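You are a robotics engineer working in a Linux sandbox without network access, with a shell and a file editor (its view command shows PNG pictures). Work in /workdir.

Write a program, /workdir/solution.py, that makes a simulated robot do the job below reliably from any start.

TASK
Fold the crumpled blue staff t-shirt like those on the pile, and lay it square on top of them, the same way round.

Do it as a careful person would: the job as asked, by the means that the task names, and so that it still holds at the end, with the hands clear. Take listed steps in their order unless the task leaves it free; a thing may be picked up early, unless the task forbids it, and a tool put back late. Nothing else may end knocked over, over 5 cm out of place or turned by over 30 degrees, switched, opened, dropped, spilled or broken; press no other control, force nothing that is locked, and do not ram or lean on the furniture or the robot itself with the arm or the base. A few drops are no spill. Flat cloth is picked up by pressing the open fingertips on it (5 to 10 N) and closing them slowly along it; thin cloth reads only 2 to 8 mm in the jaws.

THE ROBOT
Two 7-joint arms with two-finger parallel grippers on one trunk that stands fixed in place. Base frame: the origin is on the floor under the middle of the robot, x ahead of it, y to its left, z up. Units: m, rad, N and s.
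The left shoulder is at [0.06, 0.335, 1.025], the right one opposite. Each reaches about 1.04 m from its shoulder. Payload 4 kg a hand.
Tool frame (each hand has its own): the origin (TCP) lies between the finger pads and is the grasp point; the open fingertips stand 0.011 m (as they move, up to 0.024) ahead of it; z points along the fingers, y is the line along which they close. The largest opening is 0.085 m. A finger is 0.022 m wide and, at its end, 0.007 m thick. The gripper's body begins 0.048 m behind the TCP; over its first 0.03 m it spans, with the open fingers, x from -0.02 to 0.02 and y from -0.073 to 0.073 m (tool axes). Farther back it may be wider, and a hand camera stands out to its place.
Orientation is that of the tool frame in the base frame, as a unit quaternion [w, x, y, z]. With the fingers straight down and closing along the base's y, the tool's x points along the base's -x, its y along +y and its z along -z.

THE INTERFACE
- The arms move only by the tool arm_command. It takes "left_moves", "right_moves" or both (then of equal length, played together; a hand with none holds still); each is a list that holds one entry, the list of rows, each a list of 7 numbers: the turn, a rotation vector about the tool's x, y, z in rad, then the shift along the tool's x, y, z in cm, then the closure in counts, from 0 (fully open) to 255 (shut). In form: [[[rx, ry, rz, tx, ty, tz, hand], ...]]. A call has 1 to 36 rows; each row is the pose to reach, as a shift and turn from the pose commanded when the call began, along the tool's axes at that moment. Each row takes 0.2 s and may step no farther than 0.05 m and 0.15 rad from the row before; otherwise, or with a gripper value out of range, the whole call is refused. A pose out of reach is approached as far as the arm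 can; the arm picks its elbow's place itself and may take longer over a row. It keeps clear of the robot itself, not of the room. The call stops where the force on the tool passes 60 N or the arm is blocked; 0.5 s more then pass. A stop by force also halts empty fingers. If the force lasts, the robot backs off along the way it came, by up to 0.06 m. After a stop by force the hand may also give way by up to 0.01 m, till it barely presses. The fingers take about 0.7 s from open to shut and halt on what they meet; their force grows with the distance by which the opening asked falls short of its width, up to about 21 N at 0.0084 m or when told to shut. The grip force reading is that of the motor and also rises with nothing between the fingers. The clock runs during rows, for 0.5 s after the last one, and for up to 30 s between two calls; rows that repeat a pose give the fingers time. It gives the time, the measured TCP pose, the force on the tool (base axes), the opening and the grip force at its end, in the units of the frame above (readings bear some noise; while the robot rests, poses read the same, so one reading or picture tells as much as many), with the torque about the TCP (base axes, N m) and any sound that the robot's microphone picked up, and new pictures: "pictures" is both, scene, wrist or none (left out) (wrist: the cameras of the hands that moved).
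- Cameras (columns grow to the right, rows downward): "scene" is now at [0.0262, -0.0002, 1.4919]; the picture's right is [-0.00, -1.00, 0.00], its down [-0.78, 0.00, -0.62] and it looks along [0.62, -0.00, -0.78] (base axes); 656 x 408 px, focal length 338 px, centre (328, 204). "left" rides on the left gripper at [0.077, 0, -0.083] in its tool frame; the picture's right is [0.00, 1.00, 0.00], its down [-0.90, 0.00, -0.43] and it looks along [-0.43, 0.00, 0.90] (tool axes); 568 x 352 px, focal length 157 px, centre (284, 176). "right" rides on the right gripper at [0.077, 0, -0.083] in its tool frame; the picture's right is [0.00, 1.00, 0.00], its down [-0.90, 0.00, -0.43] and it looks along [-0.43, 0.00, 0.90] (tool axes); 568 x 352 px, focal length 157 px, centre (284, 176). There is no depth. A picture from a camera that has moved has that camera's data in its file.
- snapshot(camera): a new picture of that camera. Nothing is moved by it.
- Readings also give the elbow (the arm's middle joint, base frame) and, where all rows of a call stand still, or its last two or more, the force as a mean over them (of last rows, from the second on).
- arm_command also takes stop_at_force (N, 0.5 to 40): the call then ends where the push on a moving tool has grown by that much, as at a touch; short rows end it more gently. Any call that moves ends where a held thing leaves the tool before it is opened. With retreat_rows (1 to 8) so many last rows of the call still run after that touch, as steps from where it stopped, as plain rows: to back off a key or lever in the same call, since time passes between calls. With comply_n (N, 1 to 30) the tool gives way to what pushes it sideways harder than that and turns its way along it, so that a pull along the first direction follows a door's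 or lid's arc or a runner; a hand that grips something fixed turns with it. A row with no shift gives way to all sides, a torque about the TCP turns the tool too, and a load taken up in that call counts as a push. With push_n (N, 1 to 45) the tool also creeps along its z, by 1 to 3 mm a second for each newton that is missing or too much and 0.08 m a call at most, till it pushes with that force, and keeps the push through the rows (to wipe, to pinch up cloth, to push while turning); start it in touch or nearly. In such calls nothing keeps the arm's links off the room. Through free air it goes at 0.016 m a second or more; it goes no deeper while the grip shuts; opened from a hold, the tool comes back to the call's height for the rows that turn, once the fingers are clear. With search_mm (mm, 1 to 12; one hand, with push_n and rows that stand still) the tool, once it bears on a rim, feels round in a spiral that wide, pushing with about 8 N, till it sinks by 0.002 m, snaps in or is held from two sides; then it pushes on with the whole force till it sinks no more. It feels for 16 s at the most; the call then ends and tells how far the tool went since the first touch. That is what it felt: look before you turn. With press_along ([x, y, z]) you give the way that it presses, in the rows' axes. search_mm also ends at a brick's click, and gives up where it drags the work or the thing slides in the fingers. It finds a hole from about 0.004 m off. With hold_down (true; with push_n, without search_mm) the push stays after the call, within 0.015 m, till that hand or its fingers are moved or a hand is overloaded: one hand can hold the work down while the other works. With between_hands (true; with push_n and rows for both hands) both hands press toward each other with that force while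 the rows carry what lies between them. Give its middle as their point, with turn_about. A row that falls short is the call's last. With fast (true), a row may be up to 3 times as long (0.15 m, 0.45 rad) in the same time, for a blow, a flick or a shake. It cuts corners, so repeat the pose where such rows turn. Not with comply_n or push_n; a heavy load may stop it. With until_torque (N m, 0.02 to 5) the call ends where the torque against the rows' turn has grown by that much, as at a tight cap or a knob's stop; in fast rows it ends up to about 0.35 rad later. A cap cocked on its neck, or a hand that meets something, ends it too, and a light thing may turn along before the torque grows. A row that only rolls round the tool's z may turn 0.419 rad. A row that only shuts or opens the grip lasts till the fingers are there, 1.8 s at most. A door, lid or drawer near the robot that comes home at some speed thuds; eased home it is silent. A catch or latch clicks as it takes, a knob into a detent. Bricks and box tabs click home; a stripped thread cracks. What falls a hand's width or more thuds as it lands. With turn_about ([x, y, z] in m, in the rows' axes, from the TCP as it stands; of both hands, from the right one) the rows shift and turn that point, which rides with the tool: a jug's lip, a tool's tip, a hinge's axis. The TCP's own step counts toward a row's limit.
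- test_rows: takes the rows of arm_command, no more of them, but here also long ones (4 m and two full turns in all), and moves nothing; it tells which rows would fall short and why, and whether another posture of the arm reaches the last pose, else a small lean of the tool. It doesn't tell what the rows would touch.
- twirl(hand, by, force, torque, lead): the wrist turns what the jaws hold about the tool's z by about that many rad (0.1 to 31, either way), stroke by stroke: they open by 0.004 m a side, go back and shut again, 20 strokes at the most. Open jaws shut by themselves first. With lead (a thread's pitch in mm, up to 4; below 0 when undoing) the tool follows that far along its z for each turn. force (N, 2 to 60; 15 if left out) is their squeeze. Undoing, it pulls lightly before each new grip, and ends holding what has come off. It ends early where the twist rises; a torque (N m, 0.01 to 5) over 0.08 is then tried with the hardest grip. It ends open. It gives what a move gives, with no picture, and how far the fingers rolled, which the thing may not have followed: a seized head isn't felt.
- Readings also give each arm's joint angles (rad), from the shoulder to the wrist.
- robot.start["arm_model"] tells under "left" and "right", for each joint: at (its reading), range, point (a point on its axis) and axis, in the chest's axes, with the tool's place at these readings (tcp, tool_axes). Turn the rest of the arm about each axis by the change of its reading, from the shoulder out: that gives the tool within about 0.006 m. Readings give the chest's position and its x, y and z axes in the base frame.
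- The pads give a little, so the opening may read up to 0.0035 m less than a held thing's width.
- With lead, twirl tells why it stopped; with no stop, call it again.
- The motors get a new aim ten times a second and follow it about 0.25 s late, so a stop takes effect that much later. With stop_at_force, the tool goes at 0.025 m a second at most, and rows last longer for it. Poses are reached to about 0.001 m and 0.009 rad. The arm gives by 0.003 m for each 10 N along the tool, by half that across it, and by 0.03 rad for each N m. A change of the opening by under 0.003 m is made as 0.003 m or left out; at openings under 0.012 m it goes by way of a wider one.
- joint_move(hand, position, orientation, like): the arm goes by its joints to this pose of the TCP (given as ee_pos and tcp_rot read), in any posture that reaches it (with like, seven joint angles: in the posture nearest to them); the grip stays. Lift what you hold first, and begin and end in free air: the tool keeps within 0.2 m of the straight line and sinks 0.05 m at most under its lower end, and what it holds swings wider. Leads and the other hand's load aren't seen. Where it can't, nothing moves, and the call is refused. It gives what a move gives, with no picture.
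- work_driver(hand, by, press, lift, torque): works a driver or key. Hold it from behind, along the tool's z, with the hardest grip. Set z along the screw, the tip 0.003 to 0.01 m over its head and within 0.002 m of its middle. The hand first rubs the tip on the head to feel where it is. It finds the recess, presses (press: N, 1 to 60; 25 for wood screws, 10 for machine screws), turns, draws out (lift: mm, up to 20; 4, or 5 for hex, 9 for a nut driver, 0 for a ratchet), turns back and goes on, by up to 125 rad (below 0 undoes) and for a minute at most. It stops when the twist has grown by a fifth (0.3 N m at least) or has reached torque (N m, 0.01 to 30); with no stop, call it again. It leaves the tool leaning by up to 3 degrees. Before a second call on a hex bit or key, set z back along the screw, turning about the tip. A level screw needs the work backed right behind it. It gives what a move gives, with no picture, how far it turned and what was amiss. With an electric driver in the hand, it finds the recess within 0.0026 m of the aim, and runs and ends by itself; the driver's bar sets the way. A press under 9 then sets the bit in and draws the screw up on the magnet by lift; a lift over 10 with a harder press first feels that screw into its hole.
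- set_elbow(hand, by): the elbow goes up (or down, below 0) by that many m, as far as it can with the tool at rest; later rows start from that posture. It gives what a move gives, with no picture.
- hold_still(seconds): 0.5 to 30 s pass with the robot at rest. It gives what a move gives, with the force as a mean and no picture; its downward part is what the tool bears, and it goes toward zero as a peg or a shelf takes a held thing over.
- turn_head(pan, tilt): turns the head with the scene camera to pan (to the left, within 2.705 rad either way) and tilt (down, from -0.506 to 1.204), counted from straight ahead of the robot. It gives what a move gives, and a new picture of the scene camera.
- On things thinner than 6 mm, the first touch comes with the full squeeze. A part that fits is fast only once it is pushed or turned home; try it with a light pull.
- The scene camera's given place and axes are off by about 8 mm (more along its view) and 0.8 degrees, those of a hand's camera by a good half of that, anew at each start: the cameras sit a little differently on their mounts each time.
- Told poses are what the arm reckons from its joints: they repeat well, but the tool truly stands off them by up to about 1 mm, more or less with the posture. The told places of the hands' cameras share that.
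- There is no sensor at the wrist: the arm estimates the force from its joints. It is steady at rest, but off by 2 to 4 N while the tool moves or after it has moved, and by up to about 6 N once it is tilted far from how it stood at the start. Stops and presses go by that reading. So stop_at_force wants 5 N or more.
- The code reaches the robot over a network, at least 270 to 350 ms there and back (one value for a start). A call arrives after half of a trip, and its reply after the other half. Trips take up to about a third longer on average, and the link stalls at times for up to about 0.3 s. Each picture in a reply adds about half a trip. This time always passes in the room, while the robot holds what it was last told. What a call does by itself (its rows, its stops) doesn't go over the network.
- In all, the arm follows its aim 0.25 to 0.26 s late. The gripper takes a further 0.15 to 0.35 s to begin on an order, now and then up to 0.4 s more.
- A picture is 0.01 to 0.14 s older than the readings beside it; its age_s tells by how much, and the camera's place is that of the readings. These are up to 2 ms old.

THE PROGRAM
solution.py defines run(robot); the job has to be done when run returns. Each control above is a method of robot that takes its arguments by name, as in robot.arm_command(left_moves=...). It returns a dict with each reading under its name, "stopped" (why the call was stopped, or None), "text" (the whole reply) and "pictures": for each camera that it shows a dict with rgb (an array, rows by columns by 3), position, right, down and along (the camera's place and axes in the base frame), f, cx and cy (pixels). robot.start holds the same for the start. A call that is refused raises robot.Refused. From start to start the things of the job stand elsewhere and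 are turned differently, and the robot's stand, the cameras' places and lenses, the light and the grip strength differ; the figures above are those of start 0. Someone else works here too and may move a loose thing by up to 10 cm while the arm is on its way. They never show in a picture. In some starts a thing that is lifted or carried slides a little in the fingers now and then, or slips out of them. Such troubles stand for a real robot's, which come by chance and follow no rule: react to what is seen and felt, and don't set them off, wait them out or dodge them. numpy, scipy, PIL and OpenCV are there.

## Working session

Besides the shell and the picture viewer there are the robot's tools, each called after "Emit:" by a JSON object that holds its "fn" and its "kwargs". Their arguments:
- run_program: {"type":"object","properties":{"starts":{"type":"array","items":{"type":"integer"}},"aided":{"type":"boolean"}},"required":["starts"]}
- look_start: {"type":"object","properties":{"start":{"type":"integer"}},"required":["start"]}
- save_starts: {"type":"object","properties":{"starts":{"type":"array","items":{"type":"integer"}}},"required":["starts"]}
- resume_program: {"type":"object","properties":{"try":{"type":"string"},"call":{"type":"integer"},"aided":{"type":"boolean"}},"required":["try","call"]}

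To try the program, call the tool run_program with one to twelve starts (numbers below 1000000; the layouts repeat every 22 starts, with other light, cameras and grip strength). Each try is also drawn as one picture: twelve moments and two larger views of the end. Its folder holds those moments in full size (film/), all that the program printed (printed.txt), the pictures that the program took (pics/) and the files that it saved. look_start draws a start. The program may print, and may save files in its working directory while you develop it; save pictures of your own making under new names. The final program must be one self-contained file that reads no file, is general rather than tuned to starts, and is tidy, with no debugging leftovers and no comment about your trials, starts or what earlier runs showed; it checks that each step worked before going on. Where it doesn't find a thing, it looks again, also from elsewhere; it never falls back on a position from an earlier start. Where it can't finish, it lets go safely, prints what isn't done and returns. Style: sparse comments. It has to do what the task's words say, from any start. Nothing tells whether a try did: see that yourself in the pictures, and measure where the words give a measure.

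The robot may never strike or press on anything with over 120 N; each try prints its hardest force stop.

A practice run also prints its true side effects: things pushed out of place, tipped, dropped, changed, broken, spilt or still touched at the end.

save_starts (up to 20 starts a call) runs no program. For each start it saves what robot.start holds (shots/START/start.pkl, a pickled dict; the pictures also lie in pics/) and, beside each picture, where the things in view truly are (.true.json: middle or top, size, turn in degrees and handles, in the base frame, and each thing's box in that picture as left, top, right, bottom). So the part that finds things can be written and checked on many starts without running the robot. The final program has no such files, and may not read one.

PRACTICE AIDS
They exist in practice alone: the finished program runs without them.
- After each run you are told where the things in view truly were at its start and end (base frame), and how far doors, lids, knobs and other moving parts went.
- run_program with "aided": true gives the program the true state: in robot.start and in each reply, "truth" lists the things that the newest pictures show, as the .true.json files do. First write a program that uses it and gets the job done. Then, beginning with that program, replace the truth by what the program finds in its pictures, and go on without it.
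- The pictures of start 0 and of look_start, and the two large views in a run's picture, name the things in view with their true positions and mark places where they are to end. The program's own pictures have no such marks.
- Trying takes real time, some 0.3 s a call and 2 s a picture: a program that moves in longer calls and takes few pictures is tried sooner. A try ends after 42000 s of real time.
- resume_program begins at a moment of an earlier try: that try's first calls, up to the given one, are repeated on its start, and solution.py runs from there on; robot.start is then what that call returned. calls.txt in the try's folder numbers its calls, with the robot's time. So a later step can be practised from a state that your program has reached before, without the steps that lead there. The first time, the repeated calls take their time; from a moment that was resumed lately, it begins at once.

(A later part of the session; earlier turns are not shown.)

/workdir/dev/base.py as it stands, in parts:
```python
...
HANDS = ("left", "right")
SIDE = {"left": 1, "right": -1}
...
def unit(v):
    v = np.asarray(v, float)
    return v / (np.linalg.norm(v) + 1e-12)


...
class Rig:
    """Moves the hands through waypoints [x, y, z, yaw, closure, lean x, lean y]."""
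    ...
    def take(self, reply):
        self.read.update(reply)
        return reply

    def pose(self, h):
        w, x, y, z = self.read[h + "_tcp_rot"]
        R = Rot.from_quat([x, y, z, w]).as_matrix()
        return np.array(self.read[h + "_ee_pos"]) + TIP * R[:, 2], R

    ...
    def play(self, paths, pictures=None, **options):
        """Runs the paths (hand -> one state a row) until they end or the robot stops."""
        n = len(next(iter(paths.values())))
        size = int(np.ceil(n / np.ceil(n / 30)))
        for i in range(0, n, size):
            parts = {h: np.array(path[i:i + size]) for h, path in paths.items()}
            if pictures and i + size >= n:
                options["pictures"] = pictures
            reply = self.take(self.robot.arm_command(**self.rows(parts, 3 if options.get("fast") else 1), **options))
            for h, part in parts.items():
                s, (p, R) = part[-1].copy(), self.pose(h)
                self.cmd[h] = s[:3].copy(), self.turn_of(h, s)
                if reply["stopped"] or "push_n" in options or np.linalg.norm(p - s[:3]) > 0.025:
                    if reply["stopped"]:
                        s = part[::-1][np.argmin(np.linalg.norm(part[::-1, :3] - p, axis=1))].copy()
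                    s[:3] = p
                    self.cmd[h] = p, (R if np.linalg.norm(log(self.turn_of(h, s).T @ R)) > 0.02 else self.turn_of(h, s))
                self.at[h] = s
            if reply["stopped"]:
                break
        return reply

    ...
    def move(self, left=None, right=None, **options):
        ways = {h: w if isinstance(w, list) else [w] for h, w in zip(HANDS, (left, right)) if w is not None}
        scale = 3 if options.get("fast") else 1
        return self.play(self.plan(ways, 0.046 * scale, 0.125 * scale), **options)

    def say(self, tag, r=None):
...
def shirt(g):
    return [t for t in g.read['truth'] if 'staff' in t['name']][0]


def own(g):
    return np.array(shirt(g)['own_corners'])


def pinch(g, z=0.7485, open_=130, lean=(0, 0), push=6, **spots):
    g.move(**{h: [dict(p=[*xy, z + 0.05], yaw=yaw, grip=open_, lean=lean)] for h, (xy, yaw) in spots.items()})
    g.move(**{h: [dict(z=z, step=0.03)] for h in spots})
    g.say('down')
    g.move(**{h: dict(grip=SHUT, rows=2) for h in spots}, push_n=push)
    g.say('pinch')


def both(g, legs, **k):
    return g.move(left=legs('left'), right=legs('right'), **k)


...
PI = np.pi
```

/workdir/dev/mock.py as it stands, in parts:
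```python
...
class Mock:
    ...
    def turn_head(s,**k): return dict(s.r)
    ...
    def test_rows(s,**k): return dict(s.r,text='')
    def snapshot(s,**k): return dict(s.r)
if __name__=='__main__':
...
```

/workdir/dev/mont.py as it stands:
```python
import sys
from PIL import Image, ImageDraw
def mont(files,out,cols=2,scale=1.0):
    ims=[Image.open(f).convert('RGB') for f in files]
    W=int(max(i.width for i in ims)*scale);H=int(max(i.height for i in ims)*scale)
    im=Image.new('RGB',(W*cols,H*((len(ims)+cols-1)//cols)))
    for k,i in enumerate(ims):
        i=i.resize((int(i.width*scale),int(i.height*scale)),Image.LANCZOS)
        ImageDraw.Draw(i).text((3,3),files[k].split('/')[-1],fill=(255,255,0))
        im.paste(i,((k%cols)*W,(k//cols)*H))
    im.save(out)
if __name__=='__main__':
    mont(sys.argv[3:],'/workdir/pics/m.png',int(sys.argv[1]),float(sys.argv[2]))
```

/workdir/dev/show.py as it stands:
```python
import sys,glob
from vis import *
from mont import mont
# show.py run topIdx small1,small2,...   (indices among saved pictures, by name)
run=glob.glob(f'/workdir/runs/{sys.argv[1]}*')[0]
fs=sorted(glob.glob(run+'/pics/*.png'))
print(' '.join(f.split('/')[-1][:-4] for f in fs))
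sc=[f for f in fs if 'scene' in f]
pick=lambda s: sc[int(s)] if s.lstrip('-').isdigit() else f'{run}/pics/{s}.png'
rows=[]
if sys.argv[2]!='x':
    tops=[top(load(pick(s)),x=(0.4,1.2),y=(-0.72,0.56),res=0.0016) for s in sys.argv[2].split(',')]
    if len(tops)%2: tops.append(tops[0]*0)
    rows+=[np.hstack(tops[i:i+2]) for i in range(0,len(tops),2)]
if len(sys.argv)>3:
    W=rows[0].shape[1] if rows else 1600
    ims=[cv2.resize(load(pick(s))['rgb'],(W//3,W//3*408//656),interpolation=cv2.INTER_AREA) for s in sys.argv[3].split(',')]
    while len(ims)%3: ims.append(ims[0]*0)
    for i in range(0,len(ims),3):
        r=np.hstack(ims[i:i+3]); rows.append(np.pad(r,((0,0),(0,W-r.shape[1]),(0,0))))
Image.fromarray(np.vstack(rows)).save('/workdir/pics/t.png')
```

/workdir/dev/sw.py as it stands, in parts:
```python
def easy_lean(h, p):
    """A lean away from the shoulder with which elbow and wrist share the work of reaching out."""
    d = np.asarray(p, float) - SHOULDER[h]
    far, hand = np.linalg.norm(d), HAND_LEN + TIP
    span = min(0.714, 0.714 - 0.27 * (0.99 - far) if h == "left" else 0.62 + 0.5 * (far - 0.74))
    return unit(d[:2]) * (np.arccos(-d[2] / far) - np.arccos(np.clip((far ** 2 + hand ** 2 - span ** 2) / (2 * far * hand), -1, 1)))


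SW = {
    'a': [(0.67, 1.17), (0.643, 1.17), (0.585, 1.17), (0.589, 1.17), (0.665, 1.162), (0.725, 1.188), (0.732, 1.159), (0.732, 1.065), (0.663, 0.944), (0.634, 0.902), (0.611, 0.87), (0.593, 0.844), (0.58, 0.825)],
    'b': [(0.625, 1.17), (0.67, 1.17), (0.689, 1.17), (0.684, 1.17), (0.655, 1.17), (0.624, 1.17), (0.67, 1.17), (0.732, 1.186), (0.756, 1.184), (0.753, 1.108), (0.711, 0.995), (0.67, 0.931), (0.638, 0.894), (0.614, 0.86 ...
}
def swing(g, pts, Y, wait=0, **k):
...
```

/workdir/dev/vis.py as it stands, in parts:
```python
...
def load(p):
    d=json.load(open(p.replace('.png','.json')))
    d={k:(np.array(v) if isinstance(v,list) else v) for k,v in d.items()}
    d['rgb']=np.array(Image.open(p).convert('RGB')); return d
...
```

```bash
cd /workdir; cat > dev/e10.py <<'EOF'

def run(robot):
    g = Rig(robot)
    g.move(left=dict(p=[0.6, 0.36, 0.93], yaw=PI / 2), right=dict(p=[0.52, -0.1, 0.93], yaw=-PI / 2))
    pinch(g, left=([0.658, 0.390], PI / 2 - 0.1), right=([0.602, -0.077], -PI / 2 - 0.2))
    g.move(left=[dict(dp=[0.01, 0, 0.02]), dict(p=[0.75, 0.36, 0.905], yaw=PI / 2), dict(p=[0.965, 0.36, 1.285])],
           right=[dict(dp=[0.01, 0, 0.02]), dict(p=[0.72, -0.15, 0.905], yaw=-PI / 2), dict(p=[0.965, -0.235, 1.285])])
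    g.say('up')
    g.move(left=dict(dp=[0, 0.025, 0], step=0.005), right=dict(dp=[0, -0.025, 0]), stop_at_force=5)
    g.say('stretched')
    y = {h: g.at[h][1] - 0.002 * SIDE[h] for h in HANDS}
    both(g, lambda h: [dict(p=[1.03, y[h], 1.27]), dict(p=[1.015, y[h], 1.22]), dict(p=[0.56, y[h], 0.795]), dict(p=[0.505, y[h], 0.756], step=0.03)])
    g.say('laid')
    both(g, lambda h: [dict(grip=150), dict(dp=[-0.025, 0.01 * SIDE[h], 0.01]), dict(dp=[0, 0, 0.1]), dict(p=[0.5, 0.55 * SIDE[h], 1.0])], pictures='scene')
    g.say('A')
    c, neck = own(g)[:, :2], np.array(shirt(g)['neck'][:2])
    e = unit(c[1] - c[0]); u = np.array([-e[1], e[0]])
    hem = c[1] - 0.10 * e + 0.02 * u
    top = neck + 0.134 * e - 0.025 * u
    print(e, hem, top)
    e = unit(top - hem); u = e.copy(); e = np.array([e[1], -e[0]])
    a = np.arctan2(e[1], e[0])
    g.move(left=dict(p=[*top, 0.9]), right=dict(p=[*hem, 0.9]))
    pinch(g, left=(top, PI / 2 + a), right=(hem, -PI / 2 + a))
    P = {'left': top, 'right': hem}
    both(g, lambda h: [dict(p=[*(P[h] - 0.01 * e), 0.77]), dict(p=[*(P[h] - 0.215 * e), 0.97])])
    g.say('up')
    both(g, lambda h: dict(dp=[*(0.016 * SIDE[h] * u), 0], step=0.004), stop_at_force=5, pictures='scene')
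    g.say('stretched')
    P = {h: g.at[h][:2] + 0.215 * e - 0.001 * SIDE[h] * u for h in HANDS}
    both(g, lambda h: [dict(p=[*(P[h] - 0.215 * e), 0.95]), dict(p=[*(P[h] - 0.05 * e), 0.79]), dict(p=[*(P[h] + 0.025 * e), 0.758], step=0.03)])
    g.say('laid')
    both(g, lambda h: [dict(grip=150), dict(dp=[0.025, 0.01 * SIDE[h], 0.01]), dict(dp=[0, 0, 0.1]), dict(p=[0.5, 0.55 * SIDE[h], 1.0])], pictures='scene')
    g.say('B')
    print(shirt(g))

    neck = np.array(shirt(g)['neck'][:2])
    mid = neck - 0.345 * u
    near, far = mid - 0.122 * e, mid + 0.122 * e
    lean = 0.43 * e
    g.move(left=dict(p=[*near, 0.9], yaw=PI + a, lean=lean), right=dict(p=[*far, 0.9], yaw=-PI + a, lean=lean))
    pinch(g, lean=lean, left=(near, PI + a), right=(far, -PI + a))
    both(g, lambda h: [dict(dp=[0, 0, 0.03]), dict(dp=[0, 0.02, 0.09])], pictures='both')
    g.say('lifted')
    Y = {'left': -0.378, 'right': -0.63}
    g.move(left=dict(p=[0.49, 0.12, 1.15], yaw=PI, lean=[0.43, 0]), right=dict(p=[0.742, 0.12, 1.15], yaw=-PI, lean=[0.43, 0]), pictures='both')
    g.say('up')
    g.move(left=[dict(p=[0.52, -0.05, 1.18], yaw=0.75 * PI), dict(p=[0.56, Y['left'], 1.18], yaw=PI / 2)],
           right=[dict(p=[0.70, -0.228, 1.18], yaw=-1.25 * PI), dict(p=[0.56, Y['right'], 1.18], yaw=-1.5 * PI)], pictures='both')
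    g.say('turned')
    go = lambda *pts, **k: both(g, lambda h: [dict(p=[x, Y[h], z], lean=easy_lean(h, [x, Y[h], z])) for x, z in pts], **k)
    for k in 'ab':
        swing(g, SW[k], Y, wait=1.0, pictures='both')
        g.say('swing ' + k)
        go((0.66, 0.93), (0.68, 1.17))
        if k == 'a':
            swing(g, SW['a'][:7], Y, wait=0.5)
            for i in range(7):
                r = robot.test_rows(left_moves=[[[0, 0, 0, 0, 0, 0, 255]]])
                print([t.get('neck') for t in r['truth'] if 'staff' in t['name']], r['text'][:80].replace('\n', ' '))
    go((0.795, 1.17), pictures='both')
    g.say('far')
    go((0.795, 1.10), (0.775, 1.02), (0.70, 0.92), (0.58, 0.825), pictures='both')
    g.say('static')
    go((0.66, 0.93), (0.68, 1.17))
    swing(g, SW['b'], Y, wait=1.0)
    g.say('swing b')
    both(g, lambda h: dict(p=[0.54, Y[h], 0.803], lean=[0, -0.43] if h == 'left' else [0, 0], step=0.02), pictures='both')
    g.say('down')
    both(g, lambda h: [dict(grip=150), dict(dp=[-0.02, 0.01 * SIDE[h], 0.01]), dict(dp=[0, 0, 0.1]), dict(p=[0.45, -0.2 + 0.5 * SIDE[h], 1.05])], pictures='scene')
    g.take(robot.turn_head(pan=-0.6, tilt=0.8))
    g.say('end')
    print(shirt(g))
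EOF
cat dev/base.py dev/sw.py dev/e10.py > solution.py; sed -i "s/    def snapshot(s/    def test_rows(s,**k): return dict(s.r,text='')\n    def snapshot(s/" dev/mock.py; python3 dev/mock.py 0 2>&1 | grep -v "^   " | tail -50 | cut -c1-150
```

```text
[down] t=6.5 real=0 
[pinch] t=7.8 real=0 
[up] t=12.1 real=0 
[stretched] t=14.0 real=0 
[laid] t=19.7 real=0 
[A] t=23.0 real=0 
[ 0.09053575 -0.99589321] [0.55586429 0.02340004] [0.70823446 0.08228692]
[down] t=30.7 real=0 
[pinch] t=32.0 real=0 
[up] t=34.5 real=0 
[stretched] t=36.2 real=0 
[laid] t=38.9 real=0 
[B] t=43.4 real=1 
{'name': 'blue staff t-shirt', 'centre': [0.627, 0.056, 0.761], 'corners': [[0.678, -0.258, 0.749], [0.667, 0.298, 0.783], [0.495, 0.183, 0.751], [0.6
[down] t=49.9 real=1 
[pinch] t=51.2 real=1 
[lifted] t=52.9 real=1 
[up] t=56.2 real=1 
[turned] t=60.7 real=1 
took 2.42 nominal 2.4
[swing a] t=65.7 real=1 
took 1.22 nominal 1.2
[[0.721, 0.218, 0.745]] 
[[0.721, 0.218, 0.745]] 
[[0.721, 0.218, 0.745]] 
[[0.721, 0.218, 0.745]] 
[[0.721, 0.218, 0.745]] 
[[0.721, 0.218, 0.745]] 
[[0.721, 0.218, 0.745]] 
took 3.02 nominal 3.0
[swing b] t=77.0 real=1 
[far] t=81.4 real=1 
[static] t=84.5 real=1 
took 3.02 nominal 3.0
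[swing b] t=92.4 real=1 
[down] t=93.9 real=1 
[end] t=98.8 real=1 
{'name': 'blue staff t-shirt', 'centre': [0.627, 0.056, 0.761], 'corners': [[0.678, -0.258, 0.749], [0.667, 0.298, 0.783], [0.495, 0.183, 0.751], [0.6
```

```bash
cd /workdir; sed -i 's/hem = c\[1\] - 0.10 \* e/hem = c[1] - 0.082 * e/; s/top = neck + 0.134 \* e/top = neck + 0.15 * e/' dev/e10.py; sed -i 's/    mid = neck - 0.345 \* u/    mid = neck - 0.345 * u + 0.008 * e/' dev/e10.py; cat dev/base.py dev/sw.py dev/e10.py > solution.py
```

```text
(no output)
```

Emit:
{"fn": "resume_program", "kwargs": {"try": "006_start0", "call": 11, "aided": true}}

```text
start 0: the program ran to its end; ended at 193 s after 50 calls; force stops 0; side effects: none; picture: runs/014_start0/film.png
truly, at the start (base frame, m): blue staff t-shirt middle [0.627, 0.056, 0.761], its own corners (two of the hem, then the upper outer ends) [[0.542, -0.045, 0.742], [0.545, -0.078, 0.742], [0.507, 0.159, 0.742], [0.59, 0.282, 0.747]], the middle of its top edge [0.721, 0.218, 0.745], 27% lying open
truly, at the end (base frame, m): blue staff t-shirt middle [0.712, -0.533, 0.78], its own corners (two of the hem, then the upper outer ends) [[0.815, -0.382, 0.781], [0.791, -0.668, 0.747], [0.792, -0.701, 0.685], [0.836, -0.349, 0.758]], the middle of its top edge [0.891, -0.592, 0.78], 37% lying open; folded blue t-shirt middle [0.71, -0.504, 0.769], turned -89.0 degrees; folded blue t-shirt middle [0.716, -0.512, 0.749], turned -91.0 degrees
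ach
[[0.736, -0.567, 0.788]] every row is in reach
[[0.703, -0.566, 0.79]] every row is in reach
[[0.759, -0.567, 0.788]] every row is in reach
[[0.746, -0.567, 0.788]] every row is in reach
[[0.717, -0.566, 0.789]] every row is in reach
took 2.92 nominal 3.0
[swing b] t=160.2 real=1285 
   l p=[0.579, -0.378, 0.822] F=[0.9, 1.1, 1.8] gap=0.0024 gf=21.0
   r p=[0.577, -0.631, 0.823] F=[-0.2, 2.4, 0.7] gap=0.0028 gf=20.9
   own=[[0.815, -0.372, 0.782], [0.827, -0.67, 0.743], [0.876, -0.666, 0.751], [0.868, -0.354, 0.753]] neck=[0.849, -0.563, 0.781] open=0.34 top=0.836
[far] t=166.8 real=1373 
   l p=[0.795, -0.379, 1.167] F=[2.2, 3.6, 2.7] gap=0.0024 gf=21.0
   r p=[0.791, -0.632, 1.166] F=[0.1, 1.0, -0.6] gap=0.0028 gf=21.0
   own=[[0.776, -0.391, 0.838], [0.758, -0.658, 0.841], [0.808, -0.668, 0.85], [0.842, -0.34, 0.867]] neck=[0.831, -0.574, 0.801] open=0.12 top=1.178
[static] t=171.3 real=1429 
   l p=[0.579, -0.379, 0.823] F=[0.3, 2.7, 0.6] gap=0.0024 gf=20.7
   r p=[0.577, -0.63, 0.823] F=[-0.7, 0.6, 0.4] gap=0.0024 gf=20.7
   own=[[0.771, -0.372, 0.78], [0.755, -0.651, 0.758], [0.789, -0.666, 0.741], [0.808, -0.329, 0.741]] neck=[0.827, -0.573, 0.781] open=0.32 top=0.841
took 3.12 nominal 3.0
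[swing b] t=181.6 real=1525 
   l p=[0.58, -0.379, 0.822] F=[1.4, 1.3, 1.6] gap=0.0024 gf=20.7
   r p=[0.577, -0.631, 0.822] F=[0.6, 1.8, 1.5] gap=0.0024 gf=21.2
   own=[[0.816, -0.383, 0.781], [0.822, -0.659, 0.746], [0.835, -0.703, 0.698], [0.869, -0.356, 0.75]] neck=[0.907, -0.581, 0.77] open=0.35 top=0.83
[down] t=183.8 real=1563 
   l p=[0.54, -0.379, 0.799] F=[0.7, 2.0, 2.2] gap=0.0024 gf=21.2
   r p=[0.537, -0.631, 0.801] F=[0.5, 3.0, 1.2] gap=0.0024 gf=20.6
   own=[[0.815, -0.382, 0.781], [0.791, -0.668, 0.747], [0.791, -0.702, 0.686], [0.835, -0.349, 0.758]] neck=[0.891, -0.592, 0.781] open=0.37 top=0.821
[end] t=192.5 real=1609 
   l p=[0.449, 0.299, 1.046] F=[1.2, 2.2, 1.3] gap=0.0352 gf=0.1
   r p=[0.447, -0.7, 1.048] F=[-1.0, 1.0, 1.2] gap=0.0356 gf=0.1
   own=[[0.815, -0.382, 0.781], [0.791, -0.668, 0.747], [0.792, -0.701, 0.685], [0.836, -0.349, 0.758]] neck=[0.891, -0.592, 0.78] open=0.37 top=0.821
{'name': 'blue staff t-shirt', 'centre': [0.712, -0.533, 0.78], 'corners': [[0.887, -0.638, 0.764], [0.826, -0.305, 0.754], [0.552, -0.367, 0.782], [0.531, -0.649, 0.788]], 'top_z': 0.821, 'own_corners': [[0.815, -0.382, 0.781], [0.791, -0.668, 0.747], [0.792, -0.701, 0.685], [0.836, -0.349, 0.758]], 'lies_open': 0.37, 'neck': [0.891, -0.592, 0.78]}
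```

```bash
cd /workdir; cat runs/014_start0/printed.txt | cut -c1-260
```

```text
[down] t=53.0 real=13 
   l p=[0.659, 0.39, 0.75] F=[-1.4, 2.0, 0.7] gap=0.0416 gf=0.0
   r p=[0.603, -0.077, 0.749] F=[0.4, 0.9, 5.2] gap=0.0416 gf=0.8
   own=[[0.493, -0.074, 0.749], [0.942, -0.173, 0.754], [1.08, 0.309, 0.755], [0.467, 0.363, 0.739]] neck=[0.797, 0.426, 0.742] open=0.79 top=0.781
[pinch] t=60.0 real=164 
   l p=[0.659, 0.39, 0.75] F=[-0.6, 2.2, 6.2] gap=0.0040 gf=20.4
   r p=[0.603, -0.077, 0.751] F=[-0.7, 1.4, 5.4] gap=0.0048 gf=6.3
   own=[[0.511, -0.091, 0.742], [0.923, -0.18, 0.755], [1.069, 0.32, 0.755], [0.483, 0.383, 0.741]] neck=[0.779, 0.432, 0.742] open=0.78 top=0.779
[up] t=64.5 real=270 
   l p=[0.965, 0.361, 1.281] F=[1.1, 2.8, -0.1] gap=0.0040 gf=20.7
   r p=[0.966, -0.236, 1.281] F=[0.2, 0.2, 0.8] gap=0.0044 gf=5.5
   own=[[0.97, -0.266, 1.19], [1.009, -0.259, 0.935], [1.032, 0.269, 0.806], [0.969, 0.295, 1.066]] neck=[0.994, 0.397, 1.16] open=0.16 top=1.285
[stretched] t=66.3 real=302 
   l p=[0.964, 0.384, 1.28] F=[2.8, 0.8, 0.4] gap=0.0040 gf=20.6
   r p=[0.966, -0.259, 1.28] F=[0.1, 3.2, 0.5] gap=0.0044 gf=6.1
   own=[[0.964, -0.267, 1.188], [0.994, -0.256, 0.932], [0.984, 0.259, 0.813], [0.964, 0.286, 1.078]] neck=[0.982, 0.405, 1.161] open=0.1 top=1.287
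[laid] t=72.1 real=398 
   l p=[0.504, 0.382, 0.755] F=[2.0, -0.2, 2.7] gap=0.0040 gf=20.9
   r p=[0.504, -0.258, 0.755] F=[0.3, 3.0, 3.3] gap=0.0040 gf=4.4
   own=[[0.589, -0.263, 0.742], [0.859, -0.261, 0.747], [0.973, 0.268, 0.748], [0.686, 0.277, 0.743]] neck=[0.623, 0.405, 0.742] open=0.75 top=0.764
[A] t=78.0 real=454 
   l p=[0.499, 0.549, 0.996] F=[-0.1, 1.4, 1.6] gap=0.0348 gf=0.1
   r p=[0.499, -0.55, 0.997] F=[-0.9, 0.4, 1.4] gap=0.0352 gf=0.1
   own=[[0.593, -0.254, 0.742], [0.857, -0.258, 0.747], [0.973, 0.269, 0.748], [0.686, 0.277, 0.743]] neck=[0.621, 0.403, 0.742] open=0.75 top=0.764
[ 0.99988524 -0.01514978] [ 0.77531241 -0.23676001] [0.77060404 0.3757304 ]
[down] t=84.6 real=465 
   l p=[0.77, 0.376, 0.749] F=[0.0, 1.5, 2.2] gap=0.0420 gf=0.1
   r p=[0.776, -0.238, 0.749] F=[-1.2, 0.7, 4.2] gap=0.0424 gf=0.1
   own=[[0.593, -0.254, 0.742], [0.858, -0.258, 0.747], [0.973, 0.269, 0.748], [0.686, 0.277, 0.743]] neck=[0.621, 0.403, 0.742] open=0.75 top=0.764
[pinch] t=92.1 real=568 
   l p=[0.77, 0.376, 0.75] F=[-2.0, 1.0, 5.9] gap=0.0040 gf=4.0
   r p=[0.775, -0.238, 0.751] F=[-1.0, 0.4, 6.2] gap=0.0040 gf=20.6
   own=[[0.596, -0.254, 0.742], [0.835, -0.262, 0.752], [0.963, 0.286, 0.748], [0.689, 0.278, 0.742]] neck=[0.636, 0.401, 0.742] open=0.73 top=0.764
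[up] t=95.3 real=607 
   l p=[0.556, 0.374, 0.964] F=[0.3, 1.8, 0.0] gap=0.0036 gf=4.1
   r p=[0.561, -0.238, 0.965] F=[-0.6, 1.1, 0.4] gap=0.0040 gf=21.5
   own=[[0.591, -0.255, 0.742], [0.575, -0.262, 0.897], [0.58, 0.287, 0.764], [0.688, 0.28, 0.744]] neck=[0.557, 0.397, 0.812] open=0.25 top=0.97
[stretched] t=97.7 real=634 
   l p=[0.555, 0.389, 0.965] F=[0.2, 0.6, -0.4] gap=0.0036 gf=4.5
   r p=[0.561, -0.253, 0.965] F=[-2.1, 3.0, 0.3] gap=0.0040 gf=20.7
   own=[[0.591, -0.255, 0.742], [0.574, -0.271, 0.892], [0.578, 0.275, 0.775], [0.688, 0.28, 0.743]] neck=[0.559, 0.401, 0.81] open=0.25 top=0.97
[laid] t=100.8 real=673 
   l p=[0.794, 0.391, 0.752] F=[0.4, 1.2, 1.4] gap=0.0036 gf=3.9
   r p=[0.801, -0.251, 0.755] F=[-1.7, 1.3, 4.9] gap=0.0044 gf=20.9
   own=[[0.62, -0.258, 0.742], [0.746, -0.269, 0.741], [0.618, 0.276, 0.746], [0.698, 0.281, 0.741]] neck=[0.647, 0.4, 0.742] open=0.57 top=0.764
[B] t=106.3 real=712 
   l p=[0.499, 0.55, 0.994] F=[-0.9, 0.7, 1.1] gap=0.0348 gf=0.0
   r p=[0.499, -0.549, 0.996] F=[-1.0, 0.9, 1.0] gap=0.0352 gf=0.0
   own=[[0.623, -0.262, 0.742], [0.743, -0.275, 0.742], [0.622, 0.264, 0.746], [0.702, 0.269, 0.741]] neck=[0.649, 0.389, 0.742] open=0.57 top=0.764
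{'name': 'blue staff t-shirt', 'centre': [0.663, 0.087, 0.745], 'corners': [[0.823, -0.273, 0.742], [0.809, 0.376, 0.745], [0.506, 0.367, 0.75], [0.539, -0.275, 0.748]], 'top_z': 0.764, 'own_corners': [[0.623, -0.262, 0.742], [0.743, -0.275, 0.742], [0.622, 0.
[down] t=114.5 real=723 
   l p=[0.54, 0.042, 0.754] F=[-0.2, 4.0, 18.1] gap=0.0440 gf=3.1
   r p=[0.784, 0.046, 0.754] F=[-1.7, -0.5, 12.3] gap=0.0424 gf=0.9
   own=[[0.623, -0.262, 0.742], [0.743, -0.275, 0.742], [0.622, 0.264, 0.746], [0.702, 0.27, 0.741]] neck=[0.649, 0.389, 0.742] open=0.57 top=0.763
[pinch] t=121.4 real=820 
   l p=[0.535, 0.044, 0.756] F=[2.8, 4.6, 7.1] gap=0.0052 gf=3.3
   r p=[0.779, 0.046, 0.755] F=[-0.8, 0.9, 6.4] gap=0.0052 gf=2.7
   own=[[0.623, -0.252, 0.742], [0.746, -0.264, 0.742], [0.621, 0.251, 0.746], [0.701, 0.258, 0.741]] neck=[0.646, 0.376, 0.742] open=0.55 top=0.764
[lifted] t=123.8 real=850 
   l p=[0.534, 0.063, 0.872] F=[1.2, 3.1, 1.1] gap=0.0020 gf=21.0
   r p=[0.778, 0.063, 0.869] F=[-0.5, -0.4, -0.7] gap=0.0028 gf=20.6
   own=[[0.624, -0.181, 0.742], [0.742, -0.193, 0.742], [0.624, 0.235, 0.746], [0.703, 0.241, 0.741]] neck=[0.651, 0.361, 0.742] open=0.47 top=0.875
[up] t=126.6 real=881 
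   l p=[0.489, 0.119, 1.146] F=[2.8, 3.5, -0.6] gap=0.0020 gf=20.8
   r p=[0.742, 0.118, 1.143] F=[-1.7, 0.3, -0.6] gap=0.0028 gf=20.5
   own=[[0.446, 0.089, 0.818], [0.793, 0.088, 0.815], [0.752, 0.127, 0.83], [0.494, 0.115, 0.832]] neck=[0.632, 0.128, 0.786] open=0.12 top=1.148
[turned] t=132.6 real=949 
   l p=[0.561, -0.379, 1.176] F=[1.6, 3.6, 1.0] gap=0.0024 gf=21.1
   r p=[0.558, -0.631, 1.177] F=[0.4, 1.3, -1.5] gap=0.0028 gf=20.7
   own=[[0.53, -0.336, 0.848], [0.498, -0.627, 0.85], [0.561, -0.627, 0.858], [0.565, -0.364, 0.865]] neck=[0.56, -0.523, 0.817] open=0.11 top=1.186
took 2.32 nominal 2.4
[swing a] t=140.6 real=1049 
   l p=[0.579, -0.379, 0.822] F=[2.3, 3.5, 1.5] gap=0.0024 gf=20.7
   r p=[0.577, -0.631, 0.823] F=[0.0, 2.1, 0.6] gap=0.0028 gf=20.9
   own=[[0.819, -0.36, 0.757], [0.799, -0.659, 0.742], [0.874, -0.633, 0.771], [0.856, -0.352, 0.752]] neck=[0.84, -0.534, 0.781] open=0.35 top=0.831
took 1.52 nominal 1.2
[[0.693, -0.563, 0.792]] every row is in reach
[[0.792, -0.567, 0.791]] every row is in reach
[[0.736, -0.567, 0.788]] every row is in reach
[[0.703, -0.566, 0.79]] every row is in reach
[[0.759, -0.567, 0.788]] every row is in reach
[[0.746, -0.567, 0.788]] every row is in reach
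[[0.717, -0.566, 0.789]] every row is in reach
took 2.92 nominal 3.0
[swing b] t=160.2 real=1285 
   l p=[0.579, -0.378, 0.822] F=[0.9, 1.1, 1.8] gap=0.0024 gf=21.0
   r p=[0.577, -0.631, 0.823] F=[-0.2, 2.4, 0.7] gap=0.0028 gf=20.9
   own=[[0.815, -0.372, 0.782], [0.827, -0.67, 0.743], [0.876, -0.666, 0.751], [0.868, -0.354, 0.753]] neck=[0.849, -0.563, 0.781] open=0.34 top=0.836
[far] t=166.8 real=1373 
   l p=[0.795, -0.379, 1.167] F=[2.2, 3.6, 2.7] gap=0.0024 gf=21.0
   r p=[0.791, -0.632, 1.166] F=[0.1, 1.0, -0.6] gap=0.0028 gf=21.0
   own=[[0.776, -0.391, 0.838], [0.758, -0.658, 0.841], [0.808, -0.668, 0.85], [0.842, -0.34, 0.867]] neck=[0.831, -0.574, 0.801] open=0.12 top=1.178
[static] t=171.3 real=1429 
   l p=[0.579, -0.379, 0.823] F=[0.3, 2.7, 0.6] gap=0.0024 gf=20.7
   r p=[0.577, -0.63, 0.823] F=[-0.7, 0.6, 0.4] gap=0.0024 gf=20.7
   own=[[0.771, -0.372, 0.78], [0.755, -0.651, 0.758], [0.789, -0.666, 0.741], [0.808, -0.329, 0.741]] neck=[0.827, -0.573, 0.781] open=0.32 top=0.841
took 3.12 nominal 3.0
[swing b] t=181.6 real=1525 
   l p=[0.58, -0.379, 0.822] F=[1.4, 1.3, 1.6] gap=0.0024 gf=20.7
   r p=[0.577, -0.631, 0.822] F=[0.6, 1.8, 1.5] gap=0.0024 gf=21.2
   own=[[0.816, -0.383, 0.781], [0.822, -0.659, 0.746], [0.835, -0.703, 0.698], [0.869, -0.356, 0.75]] neck=[0.907, -0.581, 0.77] open=0.35 top=0.83
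[down] t=183.8 real=1563 
   l p=[0.54, -0.379, 0.799] F=[0.7, 2.0, 2.2] gap=0.0024 gf=21.2
   r p=[0.537, -0.631, 0.801] F=[0.5, 3.0, 1.2] gap=0.0024 gf=20.6
   own=[[0.815, -0.382, 0.781], [0.791, -0.668, 0.747], [0.791, -0.702, 0.686], [0.835, -0.349, 0.758]] neck=[0.891, -0.592, 0.781] open=0.37 top=0.821
[end] t=192.5 real=1609 
   l p=[0.449, 0.299, 1.046] F=[1.2, 2.2, 1.3] gap=0.0352 gf=0.1
   r p=[0.447, -0.7, 1.048] F=[-1.0, 1.0, 1.2] gap=0.0356 gf=0.1
   own=[[0.815, -0.382, 0.781], [0.791, -0.668, 0.747], [0.792, -0.701, 0.685], [0.836, -0.349, 0.758]] neck=[0.891, -0.592, 0.78] open=0.37 top=0.821
{'name': 'blue staff t-shirt', 'centre': [0.712, -0.533, 0.78], 'corners': [[0.887, -0.638, 0.764], [0.826, -0.305, 0.754], [0.552, -0.367, 0.782], [0.531, -0.649, 0.788]], 'top_z': 0.821, 'own_corners': [[0.815, -0.382, 0.781], [0.791, -0.668, 0.747], [0.792,
```

```bash
cd /workdir/dev; ls ../runs/014_start0/pics | grep png | tr '\n' ' '; cat ../runs/014_start0/calls.txt | tr '\n' ';' | sed 's/ arm_command//g'; python3 show.py 014 1,3 2,4,5,6,7,-1
```

```text
018_left.png 018_right.png 018_scene.png 030_scene.png 038_scene.png 040_scene.png 047_left.png 047_right.png 047_scene.png 048_left.png 048_right.png 048_scene.png 049_left.png 049_right.png 049_scene.png 052_left.png 052_right.png 052_scene.png 067_left.png 067_right.png 067_scene.png 069_left.png 069_right.png 069_scene.png 070_left.png 070_right.png 070_scene.png 076_left.png 076_right.png 076_scene.png 077_scene.png 078_scene.png 1 5.9 s;2 7.7 s;3 15.2 s;4 19.6 s;5 22.5 s;6 25.1 s;7 29.1 s;8 30.9 s;9 32.5 s;10 38.0 s;11 44.6 s;12 49.3 s;13 51.7 s;14 53.0 s;15 60.0 s;16 64.5 s;17 66.3 s;18 72.1 s;19 78.0 s;20 81.0 s;21 83.4 s;22 84.6 s;23 92.1 s;24 95.3 s;25 97.7 s;26 100.8 s;27 106.3 s;28 111.1 s;29 113.3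 s;30 114.5 s;31 121.4 s;32 123.8 s;33 126.6 s;34 132.6 s;35 135.5 s;36 137.4 s hold_still;37 140.6 s;38 144.6 s;39 146.3 s;40 147.7 s hold_still;41 150.1 s;42 150.4 s test_rows;43 150.7 s test_rows;44 151.1 s test_rows;45 151.4 s test_rows;46 151.7 s test_rows;47 152.1 s test_rows;48 152.4 s test_rows;49 154.6 s;50 156.4 s hold_still;51 160.2 s;52 164.2 s;53 166.8 s;54 171.3 s;55 174.5 s;56 175.8 s;57 177.6 s hold_still;58 181.6 s;59 183.8 s;60 190.6 s;61 192.5 s turn_head;018_left 018_right 018_scene 030_scene 038_scene 040_scene 047_left 047_right 047_scene 048_left 048_right 048_scene 049_left 049_right 049_scene 052_left 052_right 052_scene 067_left 067_right 067_scene 069_left 069_right 069_scene 070_left 070_right 070_scene 076_left 076_right 076_scene 077_scene 078_scene
```

View /workdir/pics/t.png

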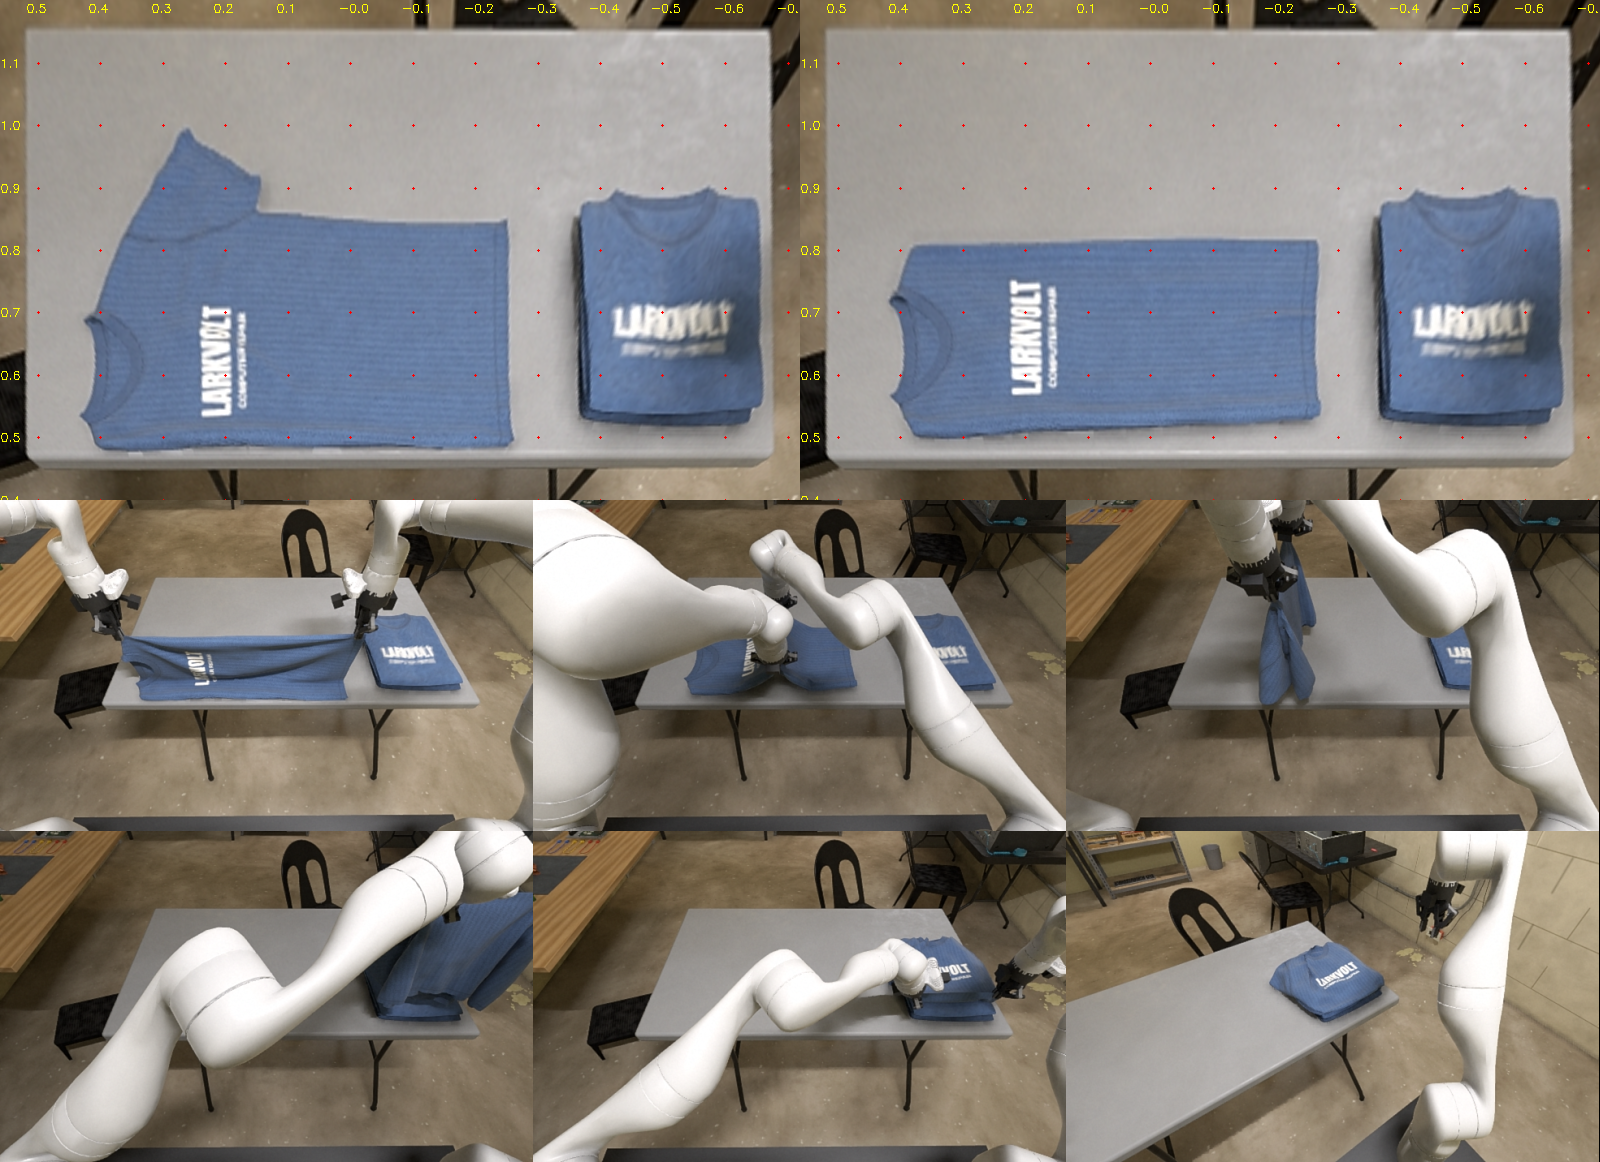

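```bash
cd /workdir/dev; P=../runs/014_start0/pics; python3 mont.py 3 0.95 $P/047_left.png $P/047_right.png $P/048_left.png $P/048_right.png $P/049_left.png $P/049_right.png $P/052_left.png $P/052_right.png $P/076_left.png; python3 -c "
from PIL import Image
a=Image.open('$P/048_scene.png').crop((180,40,420,300)).resize((720,780),Image.LANCZOS)
b=Image.open('$P/078_scene.png').crop((230,110,430,260)).resize((1040,780),Image.LANCZOS)
c=Image.new('RGB',(1760,780)); c.paste(a,(0,0)); c.paste(b,(720,0)); c.save('../pics/t.png')"
```

```text
(no output)
```

View /workdir/pics/m.png

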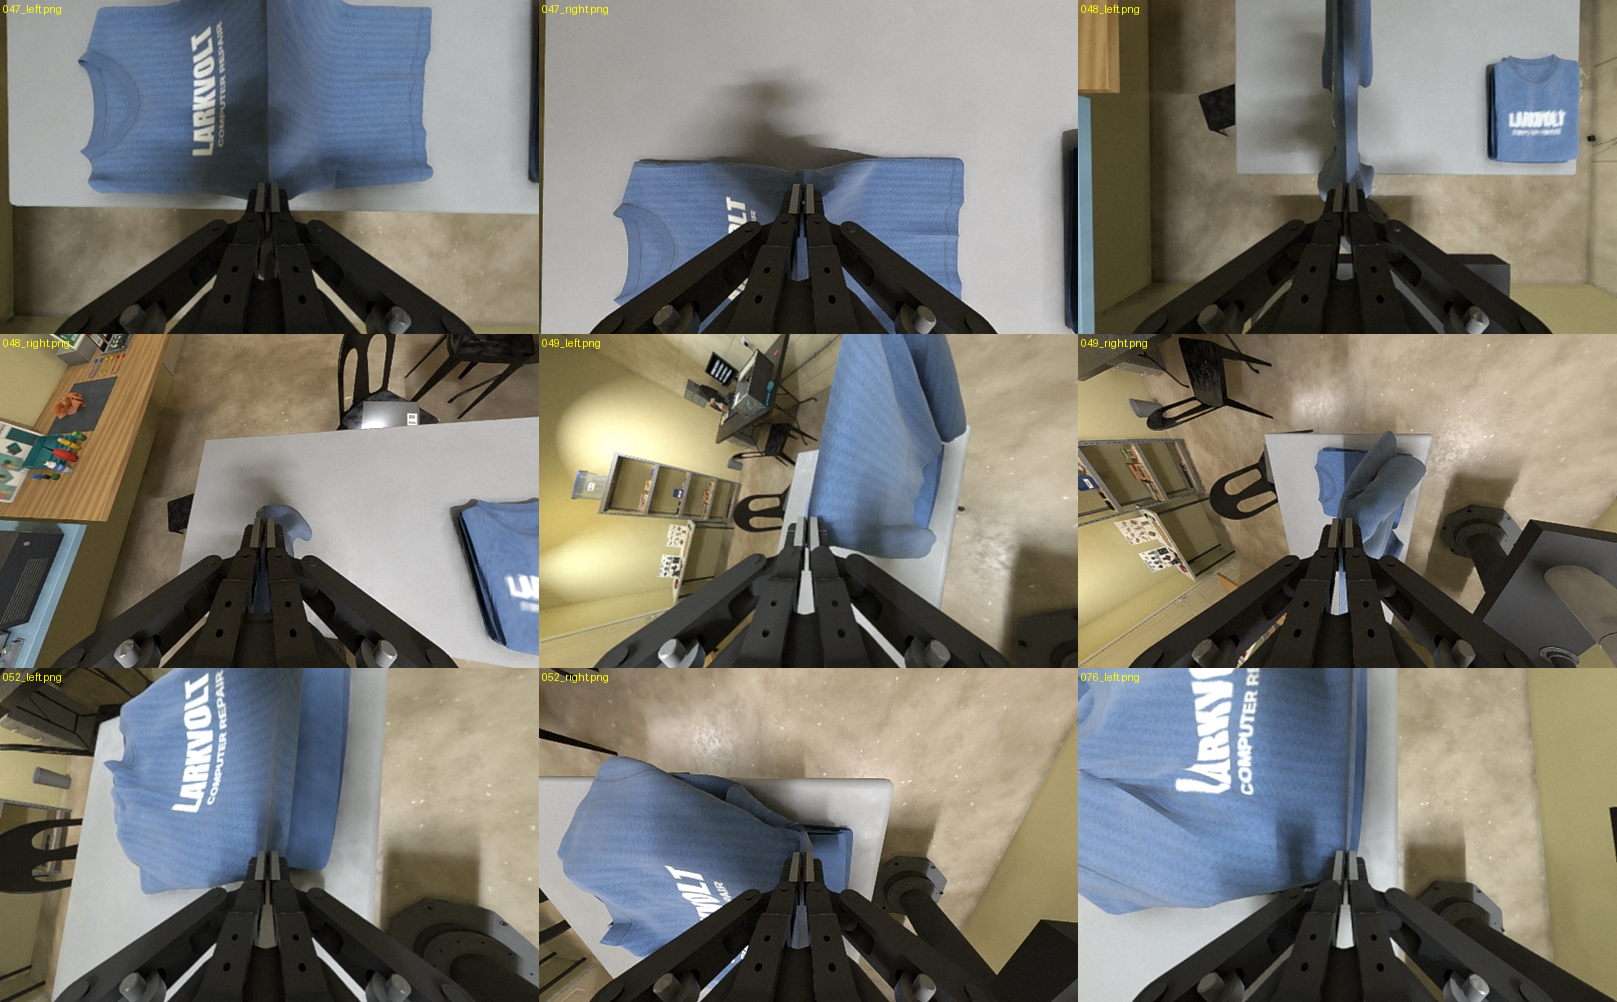

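View /workdir/pics/t.png

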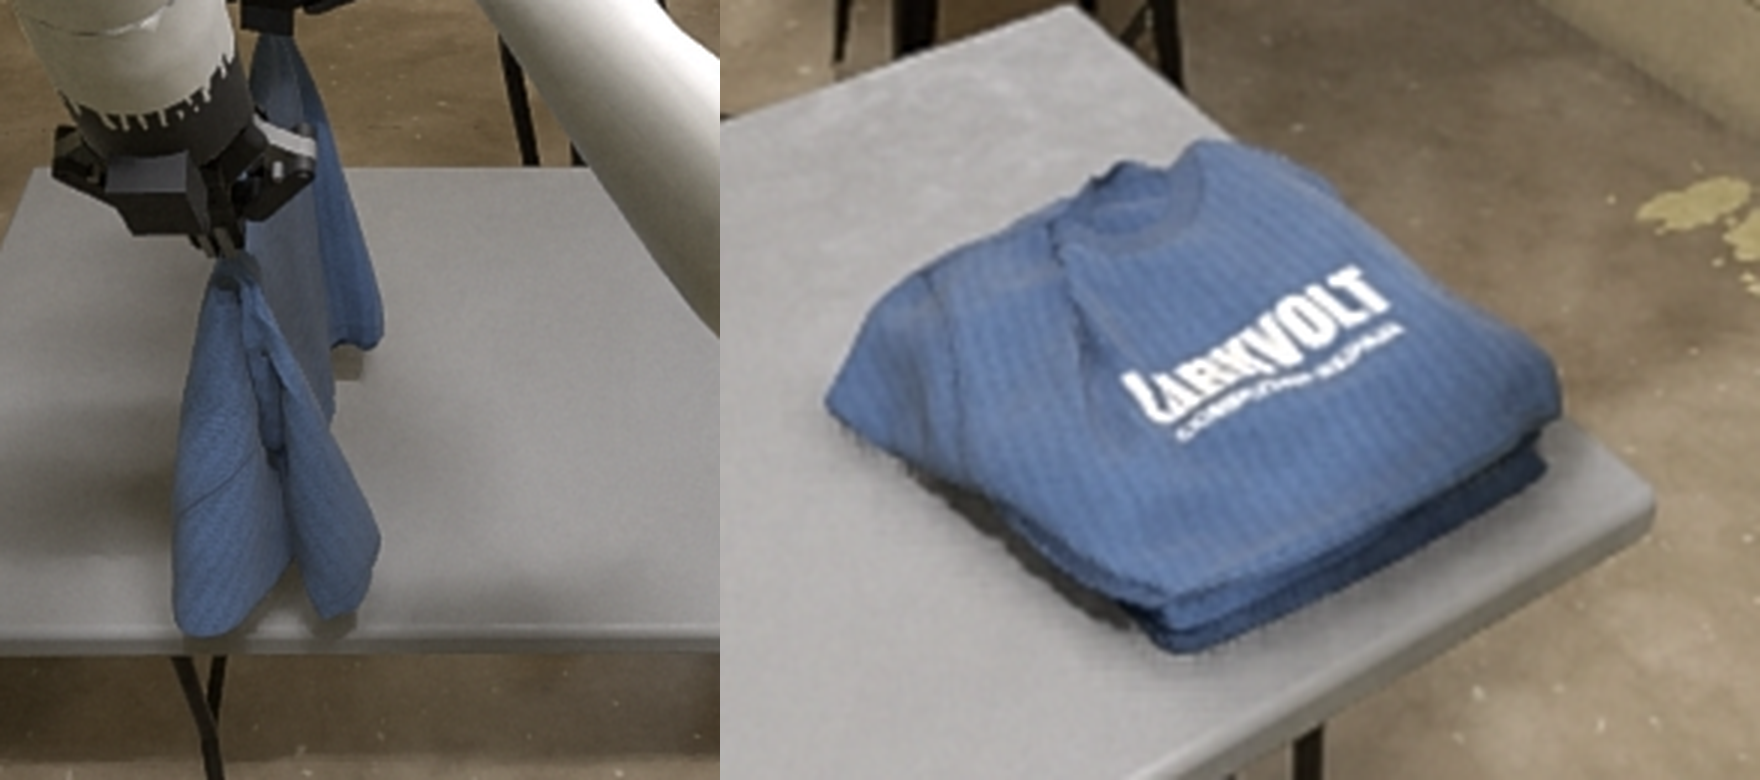

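```bash
cd /workdir
cat > dev/e11.py <<'EOF'

def piles(g):
    g.take(g.robot.snapshot(camera='scene'))
    print([(t['centre'], t.get('turn_deg'), t.get('size')) if 'centre' in t else t for t in g.read['truth'] if 'folded' in t['name']])


def run(robot):
    g = Rig(robot)
    g.move(left=dict(p=[0.5, 0.55, 1.0]), right=dict(p=[0.71, -0.70, 0.87], yaw=-PI / 2))
    g.take(robot.snapshot(camera='scene')); print([t for t in g.read['truth'] if 'folded' in t['name']])
    g.move(right=[dict(z=0.745, step=0.03)])
    g.say('down')
    g.move(right=dict(dp=[0, 0.18, 0], step=0.02), stop_at_force=20, pictures='both')
    g.say('pushed')
    g.move(right=[dict(dp=[0, -0.02, 0]), dict(z=0.9)])
    piles(g)
    def go(tag, L, R, **k):
        t = g.read['clock']
        g.move(left=L, right=R, **k)
        print(tag, round(g.read['clock'] - t, 1), [np.round(1000 * (g.pose(h)[0] - d['p'])).tolist() for h, d in zip(HANDS, (L, R))], g.read['left_elbow'], g.read['right_elbow'], g.read['text'].split('clock')[0][:300].replace('\n', ' '))
    a = -0.65
    go('Apinch', dict(p=[0.55, 0.13, 0.87], yaw=PI + a, grip=255), dict(p=[0.78, -0.045, 0.87], yaw=a, grip=255), pictures='scene')
    go('up', dict(p=[0.55, 0.1, 1.2], yaw=PI + a / 2), dict(p=[0.82, 0.0, 1.2], yaw=a / 2), pictures='scene')
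    go('over', dict(p=[0.545, -0.2, 1.08], yaw=PI, lean=[0.3, -0.4]), dict(p=[0.835, -0.2, 1.08], yaw=0), pictures='scene')
    go('mid', dict(p=[0.545, -0.33, 0.95]), dict(p=[0.835, -0.33, 0.95]), pictures='scene')
    go('laid', dict(p=[0.545, -0.49, 0.81]), dict(p=[0.835, -0.49, 0.81]), pictures='scene')
    go('B0', dict(p=[0.545, -0.235, 0.86], lean=[0.35, 0]), dict(p=[0.835, -0.235, 0.86]))
    go('B', dict(p=[0.545, -0.235, 0.80], lean=[0.35, 0]), dict(p=[0.835, -0.235, 0.80]), pictures='both')
    go('Bv', dict(p=[0.545, -0.235, 0.80], lean=[0.15, 0]), dict(p=[0.835, -0.235, 0.80]), pictures='scene')
    go('Bup', dict(p=[0.545, -0.44, 1.01], lean=[0.3, -0.4]), dict(p=[0.835, -0.44, 1.01]), pictures='scene')
    go('Bdown', dict(p=[0.545, -0.21, 0.81], lean=[0.3, 0]), dict(p=[0.835, -0.21, 0.81]))
    g.move(left=[dict(z=0.9), dict(p=[0.5, 0.55, 1.0], lean=[0, 0])], right=[dict(z=0.9), dict(p=[0.71, -0.17, 0.87], yaw=-PI / 2, grip=0)])
    piles(g)
    g.move(right=[dict(z=0.745, step=0.03)])
    g.say('down')
    g.move(right=dict(dp=[0, -0.178, 0], step=0.02), pictures='both')
    g.say('pushed')
    g.move(right=[dict(dp=[0, 0.02, 0]), dict(z=0.9)])
    piles(g)
EOF
cat dev/base.py dev/e11.py > solution.py; python3 - <<'EOF'
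import json
for i in range(20):
    t=json.load(open(f'/workdir/shots/{i}/pics/000_scene.true.json'))['things'][0]
    print(i,t['centre'][:2],min(c[1] for c in t['corners']),end='; ')
EOF
```

```text
0 [0.627, 0.056] -0.284; 1 [0.655, 0.03] -0.31; 2 [0.677, 0.043] -0.295; 3 [0.641, 0.042] -0.295; 4 [0.617, 0.06] -0.279; 5 [0.674, 0.063] -0.277; 6 [0.671, 0.152] -0.182; 7 [0.664, 0.043] -0.297; 8 [0.645, -0.013] -0.353; 9 [0.654, 0.034] -0.302; 10 [0.67, 0.052] -0.289; 11 [0.717, 0.032] -0.309; 12 [0.666, 0.032] -0.307; 13 [0.626, 0.014] -0.326; 14 [0.703, 0.121] -0.22; 15 [0.659, 0.051] -0.289; 16 [0.682, 0.027] -0.314; 17 [0.684, 0.048] -0.29; 18 [0.651, 0.027] -0.313; 19 [0.678, 0.062] -0.276; 
```

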